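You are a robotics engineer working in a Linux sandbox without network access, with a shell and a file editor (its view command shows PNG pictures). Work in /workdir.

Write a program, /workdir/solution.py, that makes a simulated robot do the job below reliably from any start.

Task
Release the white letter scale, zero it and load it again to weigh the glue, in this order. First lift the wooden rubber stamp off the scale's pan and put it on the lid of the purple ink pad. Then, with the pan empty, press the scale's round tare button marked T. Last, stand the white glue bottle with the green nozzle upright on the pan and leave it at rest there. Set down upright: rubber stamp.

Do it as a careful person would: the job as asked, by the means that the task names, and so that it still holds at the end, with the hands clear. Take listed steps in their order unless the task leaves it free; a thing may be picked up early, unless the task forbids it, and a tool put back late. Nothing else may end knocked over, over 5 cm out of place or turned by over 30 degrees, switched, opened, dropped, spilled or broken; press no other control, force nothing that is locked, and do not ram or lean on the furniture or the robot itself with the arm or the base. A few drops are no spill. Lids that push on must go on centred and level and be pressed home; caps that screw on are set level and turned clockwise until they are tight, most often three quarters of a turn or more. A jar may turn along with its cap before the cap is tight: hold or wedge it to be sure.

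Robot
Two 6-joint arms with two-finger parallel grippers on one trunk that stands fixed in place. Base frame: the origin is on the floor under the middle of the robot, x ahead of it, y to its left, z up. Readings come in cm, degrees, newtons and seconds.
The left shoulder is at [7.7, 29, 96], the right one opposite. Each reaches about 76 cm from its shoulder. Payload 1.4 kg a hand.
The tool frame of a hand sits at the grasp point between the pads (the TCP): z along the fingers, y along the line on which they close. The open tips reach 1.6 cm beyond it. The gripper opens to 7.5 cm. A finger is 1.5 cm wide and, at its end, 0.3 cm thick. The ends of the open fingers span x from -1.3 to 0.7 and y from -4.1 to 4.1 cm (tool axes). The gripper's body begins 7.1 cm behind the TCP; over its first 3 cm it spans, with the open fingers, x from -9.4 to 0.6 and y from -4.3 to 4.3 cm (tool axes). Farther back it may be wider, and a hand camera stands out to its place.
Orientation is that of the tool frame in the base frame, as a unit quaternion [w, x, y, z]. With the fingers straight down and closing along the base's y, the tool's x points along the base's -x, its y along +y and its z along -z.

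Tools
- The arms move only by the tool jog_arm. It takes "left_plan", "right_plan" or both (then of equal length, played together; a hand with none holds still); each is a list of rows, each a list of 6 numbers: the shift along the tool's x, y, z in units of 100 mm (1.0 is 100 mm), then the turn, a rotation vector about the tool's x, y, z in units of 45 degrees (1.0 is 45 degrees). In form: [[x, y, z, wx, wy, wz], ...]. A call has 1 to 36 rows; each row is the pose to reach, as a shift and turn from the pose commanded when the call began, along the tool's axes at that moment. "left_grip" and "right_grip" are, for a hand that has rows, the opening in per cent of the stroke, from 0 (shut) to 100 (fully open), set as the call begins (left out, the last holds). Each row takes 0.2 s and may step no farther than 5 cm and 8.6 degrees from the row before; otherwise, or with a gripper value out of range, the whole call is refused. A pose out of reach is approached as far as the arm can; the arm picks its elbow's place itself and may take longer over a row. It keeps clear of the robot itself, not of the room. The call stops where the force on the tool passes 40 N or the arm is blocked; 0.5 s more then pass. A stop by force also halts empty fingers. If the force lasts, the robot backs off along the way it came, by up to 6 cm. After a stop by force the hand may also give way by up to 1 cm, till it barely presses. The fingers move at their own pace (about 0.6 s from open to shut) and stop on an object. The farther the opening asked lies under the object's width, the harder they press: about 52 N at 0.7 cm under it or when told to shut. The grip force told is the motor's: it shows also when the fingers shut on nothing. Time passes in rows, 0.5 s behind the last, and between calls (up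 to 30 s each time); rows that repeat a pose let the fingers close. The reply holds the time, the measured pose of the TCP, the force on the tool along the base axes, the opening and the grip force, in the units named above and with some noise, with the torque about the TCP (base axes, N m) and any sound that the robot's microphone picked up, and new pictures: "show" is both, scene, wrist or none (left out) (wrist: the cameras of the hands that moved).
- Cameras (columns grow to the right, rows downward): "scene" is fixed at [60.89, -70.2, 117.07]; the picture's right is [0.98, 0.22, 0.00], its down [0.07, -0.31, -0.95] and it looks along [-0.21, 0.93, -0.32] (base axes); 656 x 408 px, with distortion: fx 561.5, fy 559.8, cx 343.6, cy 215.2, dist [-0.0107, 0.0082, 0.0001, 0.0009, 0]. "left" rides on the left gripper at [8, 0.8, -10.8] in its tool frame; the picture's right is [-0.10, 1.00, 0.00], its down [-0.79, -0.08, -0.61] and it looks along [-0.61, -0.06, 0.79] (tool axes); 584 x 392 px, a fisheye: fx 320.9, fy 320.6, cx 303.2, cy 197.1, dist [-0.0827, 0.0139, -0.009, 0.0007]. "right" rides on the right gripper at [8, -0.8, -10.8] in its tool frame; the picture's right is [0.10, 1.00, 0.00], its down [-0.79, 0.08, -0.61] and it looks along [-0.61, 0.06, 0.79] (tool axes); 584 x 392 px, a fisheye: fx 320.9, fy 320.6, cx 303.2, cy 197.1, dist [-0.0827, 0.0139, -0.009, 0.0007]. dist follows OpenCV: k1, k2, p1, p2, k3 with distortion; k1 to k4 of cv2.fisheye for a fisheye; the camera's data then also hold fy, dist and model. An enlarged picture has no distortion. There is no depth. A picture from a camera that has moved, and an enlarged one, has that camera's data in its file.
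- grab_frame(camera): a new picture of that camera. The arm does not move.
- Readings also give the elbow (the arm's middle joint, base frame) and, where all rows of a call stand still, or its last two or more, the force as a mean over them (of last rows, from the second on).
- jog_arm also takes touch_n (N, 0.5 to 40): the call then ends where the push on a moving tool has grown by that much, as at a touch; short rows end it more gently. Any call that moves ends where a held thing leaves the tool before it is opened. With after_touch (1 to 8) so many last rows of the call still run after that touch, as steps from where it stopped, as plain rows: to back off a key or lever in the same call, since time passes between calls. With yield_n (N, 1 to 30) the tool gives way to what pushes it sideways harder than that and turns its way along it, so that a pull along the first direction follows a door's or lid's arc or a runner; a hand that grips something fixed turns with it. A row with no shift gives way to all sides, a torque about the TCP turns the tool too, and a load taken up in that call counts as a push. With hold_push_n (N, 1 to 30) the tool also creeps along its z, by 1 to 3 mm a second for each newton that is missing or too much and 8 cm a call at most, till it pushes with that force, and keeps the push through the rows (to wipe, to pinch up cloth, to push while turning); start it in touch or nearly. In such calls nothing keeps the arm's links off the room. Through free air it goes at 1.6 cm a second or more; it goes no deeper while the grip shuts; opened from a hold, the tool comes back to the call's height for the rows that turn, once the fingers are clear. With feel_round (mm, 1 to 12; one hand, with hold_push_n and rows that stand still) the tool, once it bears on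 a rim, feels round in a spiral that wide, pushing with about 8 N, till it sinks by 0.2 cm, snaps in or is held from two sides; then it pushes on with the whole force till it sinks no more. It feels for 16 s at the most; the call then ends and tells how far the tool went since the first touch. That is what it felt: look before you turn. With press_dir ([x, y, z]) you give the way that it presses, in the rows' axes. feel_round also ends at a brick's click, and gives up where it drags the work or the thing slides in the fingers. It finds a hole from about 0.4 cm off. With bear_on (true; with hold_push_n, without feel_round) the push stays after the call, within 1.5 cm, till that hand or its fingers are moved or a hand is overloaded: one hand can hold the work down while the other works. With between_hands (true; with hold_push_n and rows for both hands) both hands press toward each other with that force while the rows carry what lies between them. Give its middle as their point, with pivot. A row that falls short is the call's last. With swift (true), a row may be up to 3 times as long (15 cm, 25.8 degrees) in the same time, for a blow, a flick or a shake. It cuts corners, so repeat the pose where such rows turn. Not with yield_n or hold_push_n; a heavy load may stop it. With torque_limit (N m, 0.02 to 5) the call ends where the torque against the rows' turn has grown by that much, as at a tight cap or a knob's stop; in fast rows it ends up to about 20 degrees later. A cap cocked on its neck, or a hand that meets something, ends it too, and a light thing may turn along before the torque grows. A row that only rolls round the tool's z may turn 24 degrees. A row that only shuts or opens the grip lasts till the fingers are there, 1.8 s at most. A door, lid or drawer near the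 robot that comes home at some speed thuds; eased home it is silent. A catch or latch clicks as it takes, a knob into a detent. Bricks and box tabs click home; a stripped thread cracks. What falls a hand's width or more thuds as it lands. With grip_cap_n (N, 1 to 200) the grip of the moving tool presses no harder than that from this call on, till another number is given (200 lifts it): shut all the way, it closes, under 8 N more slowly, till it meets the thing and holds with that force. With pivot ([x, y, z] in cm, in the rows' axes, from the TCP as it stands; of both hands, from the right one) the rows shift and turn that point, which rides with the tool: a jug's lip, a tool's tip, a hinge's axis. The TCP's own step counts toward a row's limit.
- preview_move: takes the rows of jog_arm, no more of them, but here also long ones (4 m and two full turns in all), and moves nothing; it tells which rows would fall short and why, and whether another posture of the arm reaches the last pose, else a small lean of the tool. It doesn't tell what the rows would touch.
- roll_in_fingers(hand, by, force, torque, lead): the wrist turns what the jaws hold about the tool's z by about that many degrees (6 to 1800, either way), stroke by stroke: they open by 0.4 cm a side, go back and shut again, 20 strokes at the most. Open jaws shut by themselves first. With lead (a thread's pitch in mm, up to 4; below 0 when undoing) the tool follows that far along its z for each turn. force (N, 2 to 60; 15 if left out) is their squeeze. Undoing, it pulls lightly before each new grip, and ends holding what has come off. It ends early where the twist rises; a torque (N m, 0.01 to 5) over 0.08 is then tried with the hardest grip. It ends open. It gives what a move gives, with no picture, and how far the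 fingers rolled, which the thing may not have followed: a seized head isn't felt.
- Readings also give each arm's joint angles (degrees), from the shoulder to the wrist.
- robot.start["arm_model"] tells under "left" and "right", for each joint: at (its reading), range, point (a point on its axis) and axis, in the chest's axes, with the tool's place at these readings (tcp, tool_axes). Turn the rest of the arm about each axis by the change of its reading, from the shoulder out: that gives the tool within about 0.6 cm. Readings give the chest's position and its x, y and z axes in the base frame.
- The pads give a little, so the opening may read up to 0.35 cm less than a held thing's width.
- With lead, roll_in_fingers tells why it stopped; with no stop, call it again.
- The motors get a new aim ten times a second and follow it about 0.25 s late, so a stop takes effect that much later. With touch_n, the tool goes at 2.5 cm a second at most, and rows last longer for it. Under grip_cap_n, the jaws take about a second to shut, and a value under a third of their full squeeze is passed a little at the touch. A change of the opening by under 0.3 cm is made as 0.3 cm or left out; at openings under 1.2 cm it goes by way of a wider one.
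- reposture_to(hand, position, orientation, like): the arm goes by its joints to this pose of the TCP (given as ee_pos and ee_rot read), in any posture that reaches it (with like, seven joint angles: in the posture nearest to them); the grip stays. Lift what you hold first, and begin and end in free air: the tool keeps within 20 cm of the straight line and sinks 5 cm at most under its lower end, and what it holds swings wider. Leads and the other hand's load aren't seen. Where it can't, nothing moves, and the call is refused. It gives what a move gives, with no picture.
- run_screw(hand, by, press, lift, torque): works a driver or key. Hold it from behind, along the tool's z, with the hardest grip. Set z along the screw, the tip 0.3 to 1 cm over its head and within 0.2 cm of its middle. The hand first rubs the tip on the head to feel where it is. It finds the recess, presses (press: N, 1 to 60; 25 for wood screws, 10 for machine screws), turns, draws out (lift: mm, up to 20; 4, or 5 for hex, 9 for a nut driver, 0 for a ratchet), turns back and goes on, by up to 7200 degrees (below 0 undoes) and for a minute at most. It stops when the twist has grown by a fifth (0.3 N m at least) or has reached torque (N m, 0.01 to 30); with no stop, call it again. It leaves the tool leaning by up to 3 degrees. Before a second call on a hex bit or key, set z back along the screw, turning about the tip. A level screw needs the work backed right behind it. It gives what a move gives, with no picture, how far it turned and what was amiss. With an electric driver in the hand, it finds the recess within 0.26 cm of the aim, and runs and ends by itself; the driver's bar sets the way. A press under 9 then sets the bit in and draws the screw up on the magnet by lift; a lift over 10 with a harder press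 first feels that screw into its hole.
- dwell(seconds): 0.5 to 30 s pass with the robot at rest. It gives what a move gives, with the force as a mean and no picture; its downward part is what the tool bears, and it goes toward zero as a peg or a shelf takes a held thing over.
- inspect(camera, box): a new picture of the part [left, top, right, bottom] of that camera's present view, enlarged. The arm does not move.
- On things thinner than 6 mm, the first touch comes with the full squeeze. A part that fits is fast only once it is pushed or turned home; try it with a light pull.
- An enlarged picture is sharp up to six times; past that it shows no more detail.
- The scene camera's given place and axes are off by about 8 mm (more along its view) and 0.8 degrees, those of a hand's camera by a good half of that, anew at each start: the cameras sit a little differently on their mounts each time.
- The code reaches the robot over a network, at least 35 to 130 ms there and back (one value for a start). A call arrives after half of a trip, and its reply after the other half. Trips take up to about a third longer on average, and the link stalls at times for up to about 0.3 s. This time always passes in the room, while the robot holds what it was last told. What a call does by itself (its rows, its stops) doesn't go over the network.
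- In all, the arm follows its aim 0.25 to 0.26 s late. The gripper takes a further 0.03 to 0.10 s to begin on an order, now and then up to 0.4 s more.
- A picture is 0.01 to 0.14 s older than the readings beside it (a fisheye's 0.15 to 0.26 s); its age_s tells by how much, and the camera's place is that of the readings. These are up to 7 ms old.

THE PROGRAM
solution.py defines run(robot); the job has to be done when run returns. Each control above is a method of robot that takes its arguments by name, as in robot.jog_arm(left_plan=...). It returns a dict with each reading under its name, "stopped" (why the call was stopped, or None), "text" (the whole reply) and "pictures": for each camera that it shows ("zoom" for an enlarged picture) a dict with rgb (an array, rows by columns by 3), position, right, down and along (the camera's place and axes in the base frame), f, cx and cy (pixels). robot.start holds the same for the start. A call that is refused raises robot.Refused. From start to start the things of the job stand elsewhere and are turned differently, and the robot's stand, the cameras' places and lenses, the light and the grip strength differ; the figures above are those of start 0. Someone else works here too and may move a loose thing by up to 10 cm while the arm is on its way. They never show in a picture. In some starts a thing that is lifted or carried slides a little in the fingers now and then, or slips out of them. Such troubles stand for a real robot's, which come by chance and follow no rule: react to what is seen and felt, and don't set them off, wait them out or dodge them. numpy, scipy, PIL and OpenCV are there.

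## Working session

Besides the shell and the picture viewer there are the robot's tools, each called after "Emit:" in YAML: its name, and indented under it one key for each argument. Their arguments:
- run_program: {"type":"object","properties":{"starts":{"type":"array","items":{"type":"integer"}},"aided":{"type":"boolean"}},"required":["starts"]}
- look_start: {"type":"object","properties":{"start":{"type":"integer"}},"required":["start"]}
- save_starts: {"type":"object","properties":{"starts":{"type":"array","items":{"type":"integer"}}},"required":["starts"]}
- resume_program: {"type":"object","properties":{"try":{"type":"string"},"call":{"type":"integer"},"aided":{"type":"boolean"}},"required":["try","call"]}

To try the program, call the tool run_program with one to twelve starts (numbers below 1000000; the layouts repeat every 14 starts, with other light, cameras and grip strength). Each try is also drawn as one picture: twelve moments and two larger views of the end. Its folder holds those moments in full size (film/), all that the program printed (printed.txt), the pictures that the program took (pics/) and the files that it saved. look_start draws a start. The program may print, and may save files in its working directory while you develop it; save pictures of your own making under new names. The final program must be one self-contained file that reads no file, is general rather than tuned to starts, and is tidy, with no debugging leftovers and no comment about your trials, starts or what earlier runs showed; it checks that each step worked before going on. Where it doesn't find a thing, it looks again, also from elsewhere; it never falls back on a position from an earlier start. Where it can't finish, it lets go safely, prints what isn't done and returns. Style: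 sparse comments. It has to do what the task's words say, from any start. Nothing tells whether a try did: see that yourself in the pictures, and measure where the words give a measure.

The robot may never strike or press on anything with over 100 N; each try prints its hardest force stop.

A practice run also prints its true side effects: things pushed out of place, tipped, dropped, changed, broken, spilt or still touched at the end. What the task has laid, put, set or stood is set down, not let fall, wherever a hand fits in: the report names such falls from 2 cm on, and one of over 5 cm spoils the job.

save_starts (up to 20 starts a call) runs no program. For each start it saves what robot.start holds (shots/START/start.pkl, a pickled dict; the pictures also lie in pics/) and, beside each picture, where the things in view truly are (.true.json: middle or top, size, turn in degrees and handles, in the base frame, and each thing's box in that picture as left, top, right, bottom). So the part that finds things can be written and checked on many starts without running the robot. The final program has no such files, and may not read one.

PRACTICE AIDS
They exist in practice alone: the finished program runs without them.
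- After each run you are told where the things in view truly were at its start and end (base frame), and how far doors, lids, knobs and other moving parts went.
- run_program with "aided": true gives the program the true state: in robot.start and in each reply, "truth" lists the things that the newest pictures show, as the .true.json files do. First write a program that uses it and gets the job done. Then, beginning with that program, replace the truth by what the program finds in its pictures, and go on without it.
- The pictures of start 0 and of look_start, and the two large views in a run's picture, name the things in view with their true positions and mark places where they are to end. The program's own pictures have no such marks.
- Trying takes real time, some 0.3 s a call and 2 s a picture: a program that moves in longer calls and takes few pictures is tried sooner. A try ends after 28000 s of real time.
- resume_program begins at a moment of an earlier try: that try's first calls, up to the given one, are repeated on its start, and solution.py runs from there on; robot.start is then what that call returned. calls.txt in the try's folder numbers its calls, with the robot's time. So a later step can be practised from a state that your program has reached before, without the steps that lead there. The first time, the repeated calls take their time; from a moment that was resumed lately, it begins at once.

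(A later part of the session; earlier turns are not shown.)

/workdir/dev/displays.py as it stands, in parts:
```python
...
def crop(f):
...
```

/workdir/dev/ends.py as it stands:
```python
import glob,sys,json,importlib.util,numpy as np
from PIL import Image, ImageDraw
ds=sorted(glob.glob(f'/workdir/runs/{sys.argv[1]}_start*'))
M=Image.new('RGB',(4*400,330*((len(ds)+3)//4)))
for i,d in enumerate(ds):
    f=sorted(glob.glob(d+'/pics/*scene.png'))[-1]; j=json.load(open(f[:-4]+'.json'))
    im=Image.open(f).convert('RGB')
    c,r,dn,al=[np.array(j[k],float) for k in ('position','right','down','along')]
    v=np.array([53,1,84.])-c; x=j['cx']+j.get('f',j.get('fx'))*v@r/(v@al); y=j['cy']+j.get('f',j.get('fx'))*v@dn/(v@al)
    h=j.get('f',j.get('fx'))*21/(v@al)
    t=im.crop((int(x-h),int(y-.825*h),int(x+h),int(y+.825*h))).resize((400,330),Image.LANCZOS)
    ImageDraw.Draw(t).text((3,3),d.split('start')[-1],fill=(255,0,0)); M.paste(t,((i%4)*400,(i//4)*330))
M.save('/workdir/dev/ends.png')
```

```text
truly, at the end (base frame, cm): rubber stamp middle [42.2, 22.9, 78.9], turned 138.0 degrees; ink pad middle [41.6, 22.9, 76.6], turned -39.0 degrees; letter scale tare button middle [45.9, -11.4, 77.9], slid to -0.0 (shut 0.0, open 0.2); glue bottle middle [50.2, 0.7, 86.0], turned 162.0 degrees; letter scale pan top [49.4, -0.1, 77.8], turned -45.0 degrees; ink pad lid middle [41.7, 23.0, 77.4], turned to -0.0 degrees (shut 0.0, open 125.0); letter middle [32.5, 53.8, 76.0], its own corners [[21.7, 49.1, 76.0], [29.8, 42.3, 76.0], [43.3, 58.4, 76.0], [35.2, 65.2, 76.0]], 100% lying open; left table drawer middle [25.9, 28.8, 66.4], slid to 0.0 (shut 0.0, open 31.0); glue nozzle middle [50.2, 0.7, 95.3], turned to 0.0 degrees (shut 0.0, open 180.0); long wide paper wedge middle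 [58.9, 34.4, 76.0], its own corners [[53.6, 33.5, 76.1], [53.7, 31.6, 76.0], [64.2, 36.2, 76.1], [53.6, 33.5, 76.1]], 100% lying open; long thin paper wedge middle [58.5, 33.0, 76.0], its own corners [[53.8, 31.5, 76.0], [54.4, 30.3, 76.0], [63.1, 35.0, 76.0], [62.7, 35.2, 76.0]], 100% lying open; chrysanthemum spray middle [52.3, 41.9, 78.2], turned -45.0 degrees; paper strip middle [58.0, 39.1, 76.0], its own corners [[55.4, 38.8, 76.0], [60.2, 37.9, 76.0], [60.6, 39.5, 76.0], [55.7, 40.1, 76.0]], 100% lying open; paper strip middle [59.9, 36.5, 76.0], its own corners [[57.8, 34.5, 76.0], [57.8, 34.5, 76.0], [61.5, 38.1, 76.0], [59.9, 37.4, 76.0]], 100% lying open; chrysanthemum spray middle [55.8, 41.3, 78.0], turned -45.0 degrees; short paper wedge middle [62.7, 39.4, 76.0], its own corners [[60.5, 39.1, 76.0], [60.4, 37.4, 76.1], [65.0, 40.6, 76.1], [60.5, 39.1, 76.0]], 100% lying open
truly, parts that move: letter scale tare button slides from 0 (shut) to 2 (open) mm: -0 at the start, -0 to 2 on the way, -0 at the end; ink pad lid turns from 0 (shut) to 125 (open) degrees: -0 at the start, -0 to -0 on the way, -0 at the end; glue nozzle turns from 0 (shut) to 180 (open) degrees: 0 at the start, 0 to 0 on the way, 0 at the end; left table drawer slides from 0 (shut) to 310 (open) mm: 0 at the start, 0 to 0 on the way, 0 at the end; right table drawer slides from 0 (shut) to 310 (open) mm: 0 at the start, 0 to 0 on the way, 0 at the end
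Done.

start 13010: the program ran to its end; ended at 132 s after 125 calls; force stops 0; side effects: none; picture: runs/047_start13010/film.png
truly, at the start (base frame, cm): rubber stamp middle [60.0, -6.4, 79.2], turned 95.0 degrees; ink pad middle [59.4, 11.5, 76.6], turned -38.0 degrees; letter scale tare button middle [53.0, -18.4, 77.9], slid to -0.0 (shut 0.0, open 0.2); glue bottle middle [70.0, 3.7, 84.2], turned 135.0 degrees; letter scale pan top [56.4, -7.2, 77.8], turned -45.0 degrees; letter scale middle [55.2, -8.5, 76.9], turned -45.0 degrees; left table drawer middle [33.0, 21.7, 66.4], slid to 0.0 (shut 0.0, open 31.0); ink pad lid middle [59.5, 11.6, 77.4], turned to -0.0 degrees (shut 0.0, open 125.0); glue nozzle middle [70.0, 3.7, 93.5], turned to 0.0 degrees (shut 0.0, open 180.0); long thin paper wedge middle [65.6, 25.9, 76.0], its own corners [[60.8, 24.5, 76.0], [61.5, 23.2, 76.0], [70.2, 27.9, 76.0], [69.8, 28.2, 76.0]], 100% lying open; long wide paper wedge middle [66.0, 27.3, 76.0], its own corners [[60.7, 26.5, 76.1], [60.7, 24.6, 76.0], [71.3, 29.1, 76.1], [60.7, 26.5, 76.1]], 100% lying open; letter middle [39.6, 46.7, 76.0], its own corners [[28.8, 42.0, 76.0], [36.9, 35.3, 76.0], [50.3, 51.4, 76.0], [42.3, 58.1, 76.0]], 100% lying open
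truly, at the end (base frame, cm): rubber stamp middle [59.4, 11.5, 78.9], turned 128.0 degrees; ink pad middle [59.4, 11.5, 76.6], turned -38.0 degrees; letter scale tare button middle [53.0, -18.5, 77.9], slid to -0.0 (shut 0.0, open 0.2); glue bottle middle [57.7, -7.6, 86.0], turned 148.0 degrees; letter scale pan top [56.4, -7.2, 77.8], turned -45.0 degrees; letter middle [39.6, 46.7, 76.0], its own corners [[28.8, 42.0, 76.0], [36.9, 35.3, 76.0], [50.3, 51.4, 76.0], [42.3, 58.1, 76.0]], 100% lying open; left table drawer middle [33.0, 21.7, 66.4], slid to 0.0 (shut 0.0, open 31.0); glue nozzle middle [57.7, -7.6, 95.3], turned to 0.0 degrees (shut 0.0, open 180.0); letter scale middle [55.1, -8.5, 76.9], turned -45.0 degrees; chrysanthemum spray middle [59.4, 34.8, 78.2], turned -45.0 degrees
truly, parts that move: letter scale tare button slides from 0 (shut) to 2 (open) mm: -0 at the start, -0 to 2 on the way, -0 at the end; left table drawer slides from 0 (shut) to 310 (open) mm: 0 at the start, 0 to 0 on the way, 0 at the end; ink pad lid turns from 0 (shut) to 125 (open) degrees: -0 at the start, -0 to -0 on the way, -0 at the end; glue nozzle turns from 0 (shut) to 180 (open) degrees: 0 at the start, 0 to 0 on the way, 0 at the end; right table drawer slides from 0 (shut) to 310 (open) mm: 0 at the start, 0 to 0 on the way, 0 at the end
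Done.

start 13011: the program ran to its end; ended at 129 s after 119 calls; force stops 0; side effects: none; picture: runs/047_start13011/film.png
truly, at the start (base frame, cm): rubber stamp middle [53.2, -1.1, 79.2], turned 8.0 degrees; ink pad middle [48.0, 19.4, 76.6], turned 44.0 degrees; letter scale tare button middle [45.9, -11.4, 77.9], slid to -0.0 (shut 0.0, open 0.2); glue bottle middle [62.3, 14.9, 84.2], turned 35.0 degrees; letter scale pan top [49.4, -0.1, 77.8], turned -45.0 degrees; letter scale middle [48.1, -1.4, 76.9], turned -45.0 degrees; ink pad lid middle [47.9, 19.6, 77.4], turned to -0.0 degrees (shut 0.0, open 125.0); glue nozzle middle [62.3, 14.9, 93.5], turned to 0.0 degrees (shut 0.0, open 180.0); left table drawer middle [25.9, 28.8, 66.4], slid to 0.0 (shut 0.0, open 31.0)
truly, at the end (base frame, cm): rubber stamp middle [48.3, 20.1, 78.9], turned 35.0 degrees; ink pad middle [48.0, 19.4, 76.6], turned 44.0 degrees; letter scale tare button middle [45.9, -11.4, 77.9], slid to -0.0 (shut 0.0, open 0.2); glue bottle middle [50.0, 0.2, 86.0], turned 32.0 degrees; letter scale pan top [49.4, -0.1, 77.8], turned -45.0 degrees; letter middle [32.5, 53.7, 76.0], its own corners [[21.8, 49.1, 76.0], [29.8, 42.3, 76.0], [43.3, 58.4, 76.0], [35.3, 65.2, 76.0]], 100% lying open; ink pad lid middle [47.9, 19.5, 77.4], turned to -0.0 degrees (shut 0.0, open 125.0); left table drawer middle [25.9, 28.8, 66.4], slid to 0.0 (shut 0.0, open 31.0); long wide paper wedge middle [58.9, 34.4, 76.0], its own corners [[53.6, 33.5, 76.1], [53.7, 31.6, 76.0], [64.2, 36.2, 76.1], [53.6, 33.5, 76.1]], 100% lying open; long thin paper wedge middle [58.5, 33.0, 76.0], its own corners [[53.8, 31.5, 76.0], [54.4, 30.2, 76.0], [63.2, 35.0, 76.0], [62.7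, 35.2, 76.0]], 100% lying open; glue nozzle middle [50.0, 0.2, 95.3], turned to 0.0 degrees (shut 0.0, open 180.0); chrysanthemum spray middle [52.4, 41.8, 78.2], turned -45.0 degrees; paper strip middle [58.0, 39.0, 76.0], its own corners [[55.4, 38.8, 76.0], [60.2, 37.8, 76.0], [60.6, 39.5, 76.0], [55.7, 40.1, 76.0]], 100% lying open; paper strip middle [59.9, 36.5, 76.0], its own corners [[57.8, 34.4, 76.0], [57.8, 34.4, 76.0], [61.5, 38.1, 76.0], [59.9, 37.4, 76.0]], 100% lying open; chrysanthemum spray middle [55.8, 41.3, 78.0], turned -45.0 degrees; short paper wedge middle [62.7, 39.4, 76.0], its own corners [[60.5, 39.0, 76.0], [60.4, 37.4, 76.1], [65.0, 40.6, 76.1], [60.5, 39.0, 76.0]], 100% lying open
truly, parts that move: letter scale tare button slides from 0 (shut) to 2 (open) mm: -0 at the start, -0 to 2 on the way, -0 at the end; ink pad lid turns from 0 (shut) to 125 (open) degrees: -0 at the start, -0 to -0 on the way, -0 at the end; glue nozzle turns from 0 (shut) to 180 (open) degrees: 0 at the start, 0 to 0 on the way, 0 at the end; left table drawer slides from 0 (shut) to 310 (open) mm: 0 at the start, 0 to 0 on the way, 0 at the end; right table drawer slides from 0 (shut) to 310 (open) mm: 0 at the start, 0 to 0 on the way, 0 at the end
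Done.
```

```bash
cd /workdir && md5sum solution.py && python3 dev/ends.py 047
```

```text
5dc827300595701951eb6f282832bc93  solution.py
```

View /workdir/dev/ends.png

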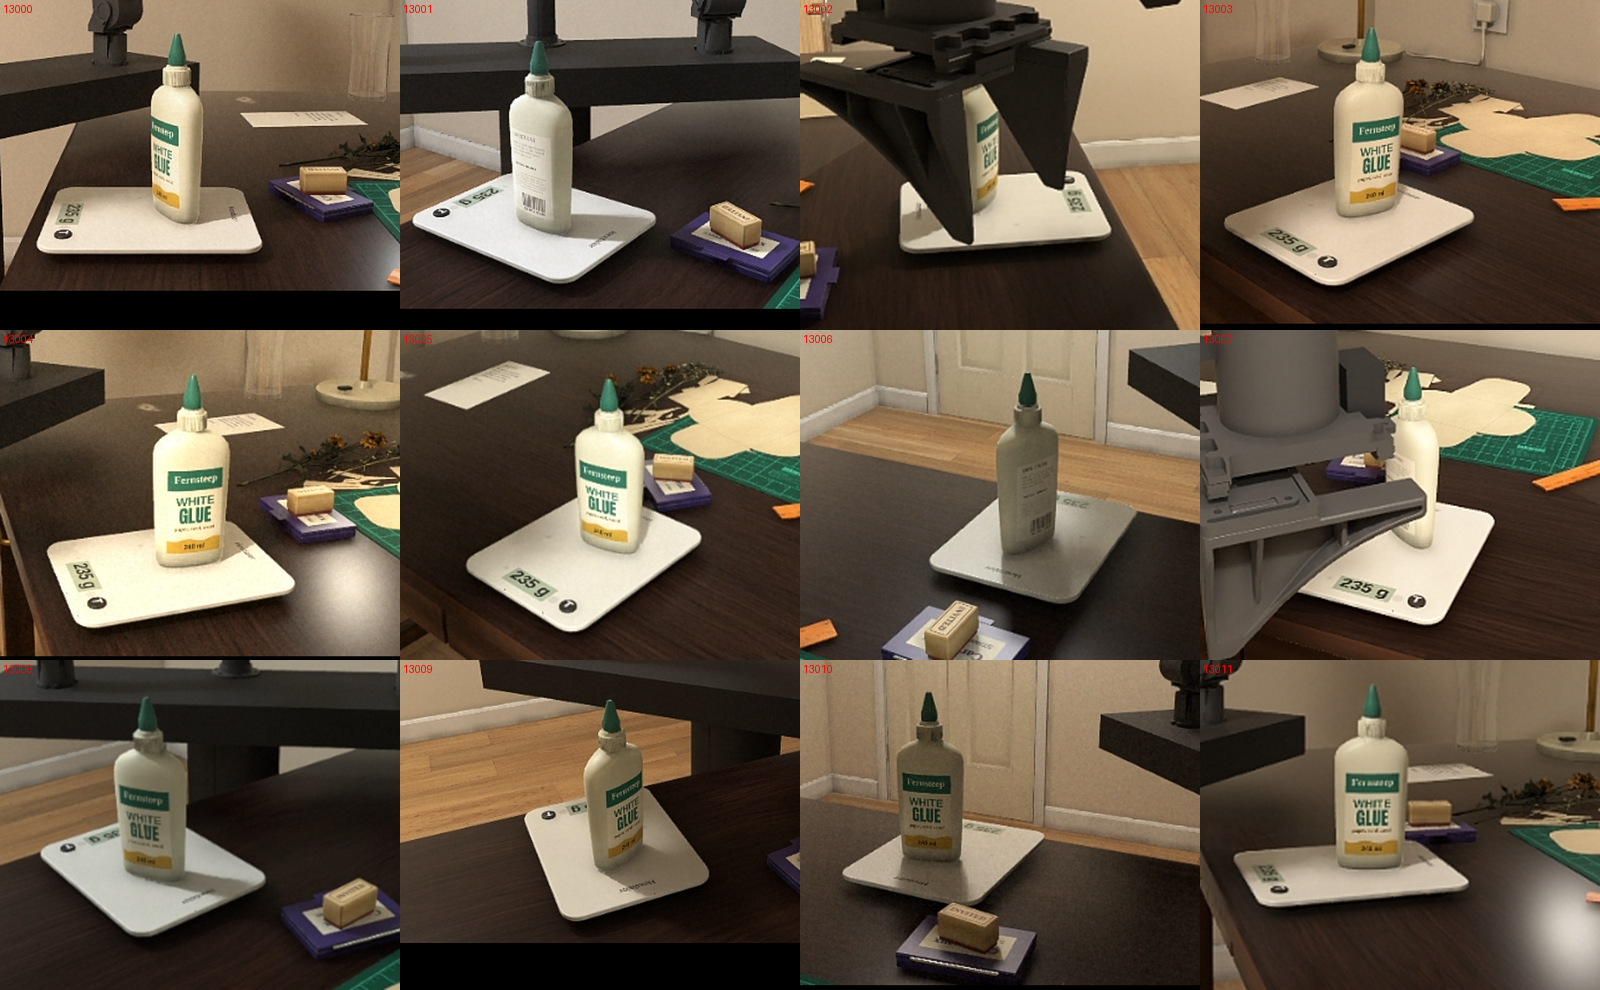

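```bash
cd /workdir && head -n 22 runs/047_start13007/calls.txt | tr '\n' ';'; echo; python3 - <<'E'
import glob
from PIL import Image, ImageDraw
M=Image.new('RGB',(1600,250*2+260))
fs=sorted(glob.glob('/workdir/runs/047_start13007/film/*.png'))[:8]
for i,f in enumerate(fs):
    im=Image.open(f).convert('RGB').resize((400,250)); ImageDraw.Draw(im).text((3,3),f.split('/')[-1],fill=(255,0,0)); M.paste(im,((i%4)*400,(i//4)*250))
E2=Image.open('/workdir/dev/ends.png')
for i,(x,y) in enumerate([(1075,197),(1075,500),(928,830),(1263,868),(105,835)]):
    M.paste(E2.crop((x-40,y-32,x+40,y+33)).resize((320,260),Image.LANCZOS),(i*320,500))
M.save('/workdir/dev/a.png')
E
md5sum solution.py runs/046_start12000/solution.py runs/047_start13011/solution.py; grep -nE "open\(|pickle|truth|#D|note\(|imwrite|\.save\(" solution.py; grep -c "" solution.py; cat runs/04[67]_start*/printed.txt | sort | uniq -c
```

```text
1 0.1 s grab_frame;2 2.2 s grab_frame;3 3.2 s grab_frame;4 3.7 s grab_frame;5 4.2 s grab_frame;6 7.0 s jog_arm;7 8.2 s jog_arm;8 12.1 s jog_arm;9 12.4 s grab_frame;10 12.6 s inspect;11 13.9 s jog_arm;12 14.3 s grab_frame;13 14.4 s inspect;14 16.4 s jog_arm;15 16.8 s grab_frame;16 18.6 s jog_arm;17 20.1 s jog_arm;18 20.5 s grab_frame;19 22.1 s jog_arm;20 22.9 s jog_arm;21 23.3 s grab_frame;22 24.1 s grab_frame;
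5dc827300595701951eb6f282832bc93  solution.py
5dc827300595701951eb6f282832bc93  runs/046_start12000/solution.py
5dc827300595701951eb6f282832bc93  runs/047_start13011/solution.py
1449
     24 Done.
      5 Setback: the bottle has slipped.
      1 Setback: the hand did not get round the bottle.
      1 Setback: the hand did not get round the stamp.
      3 Setback: the stamp has moved.
      3 Setback: the stamp is not on the lid yet.
      1 Setback: the stamp is not where it was.
```

View /workdir/dev/a.png

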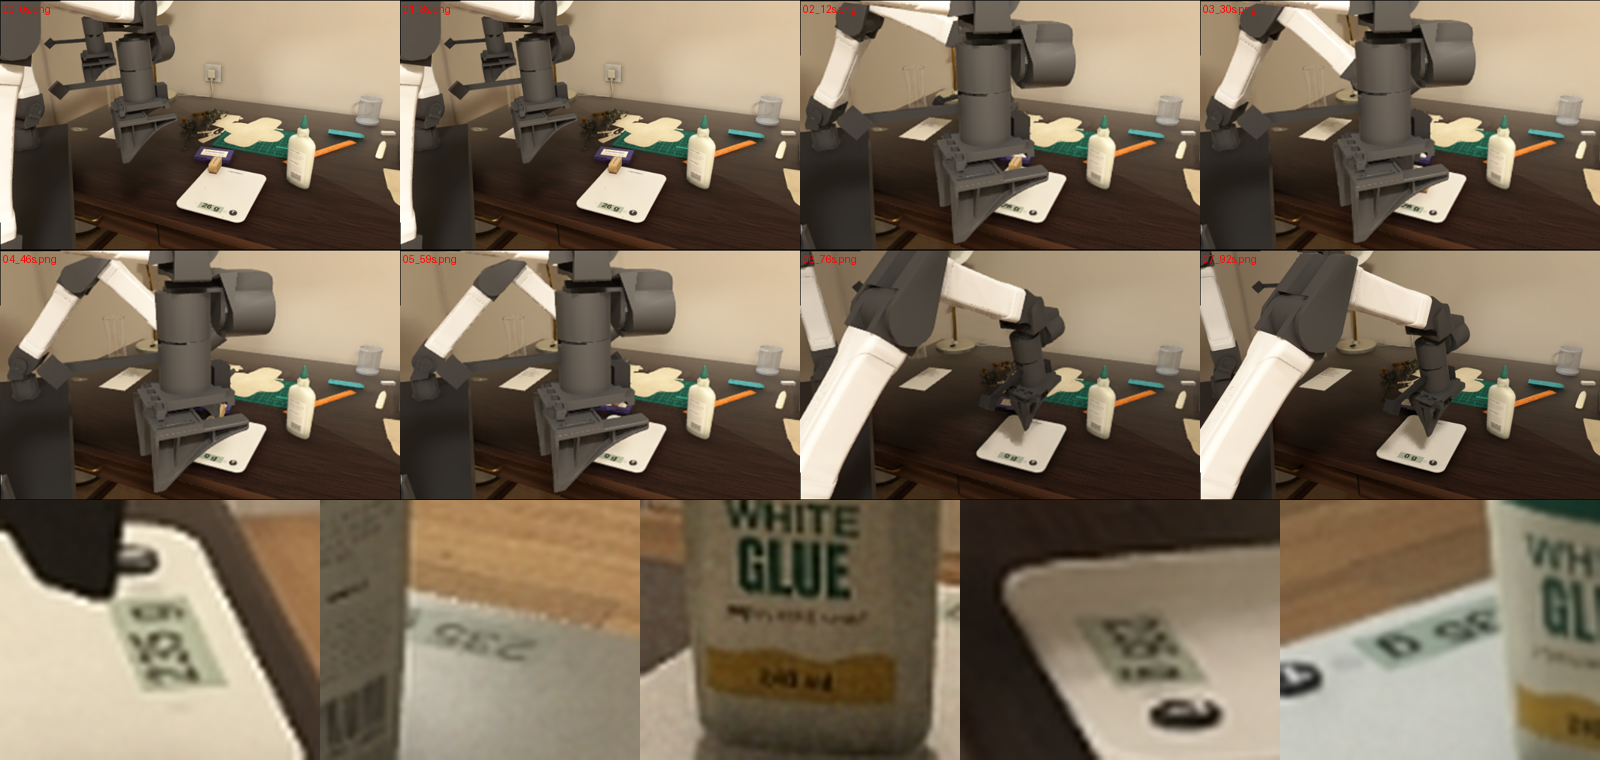

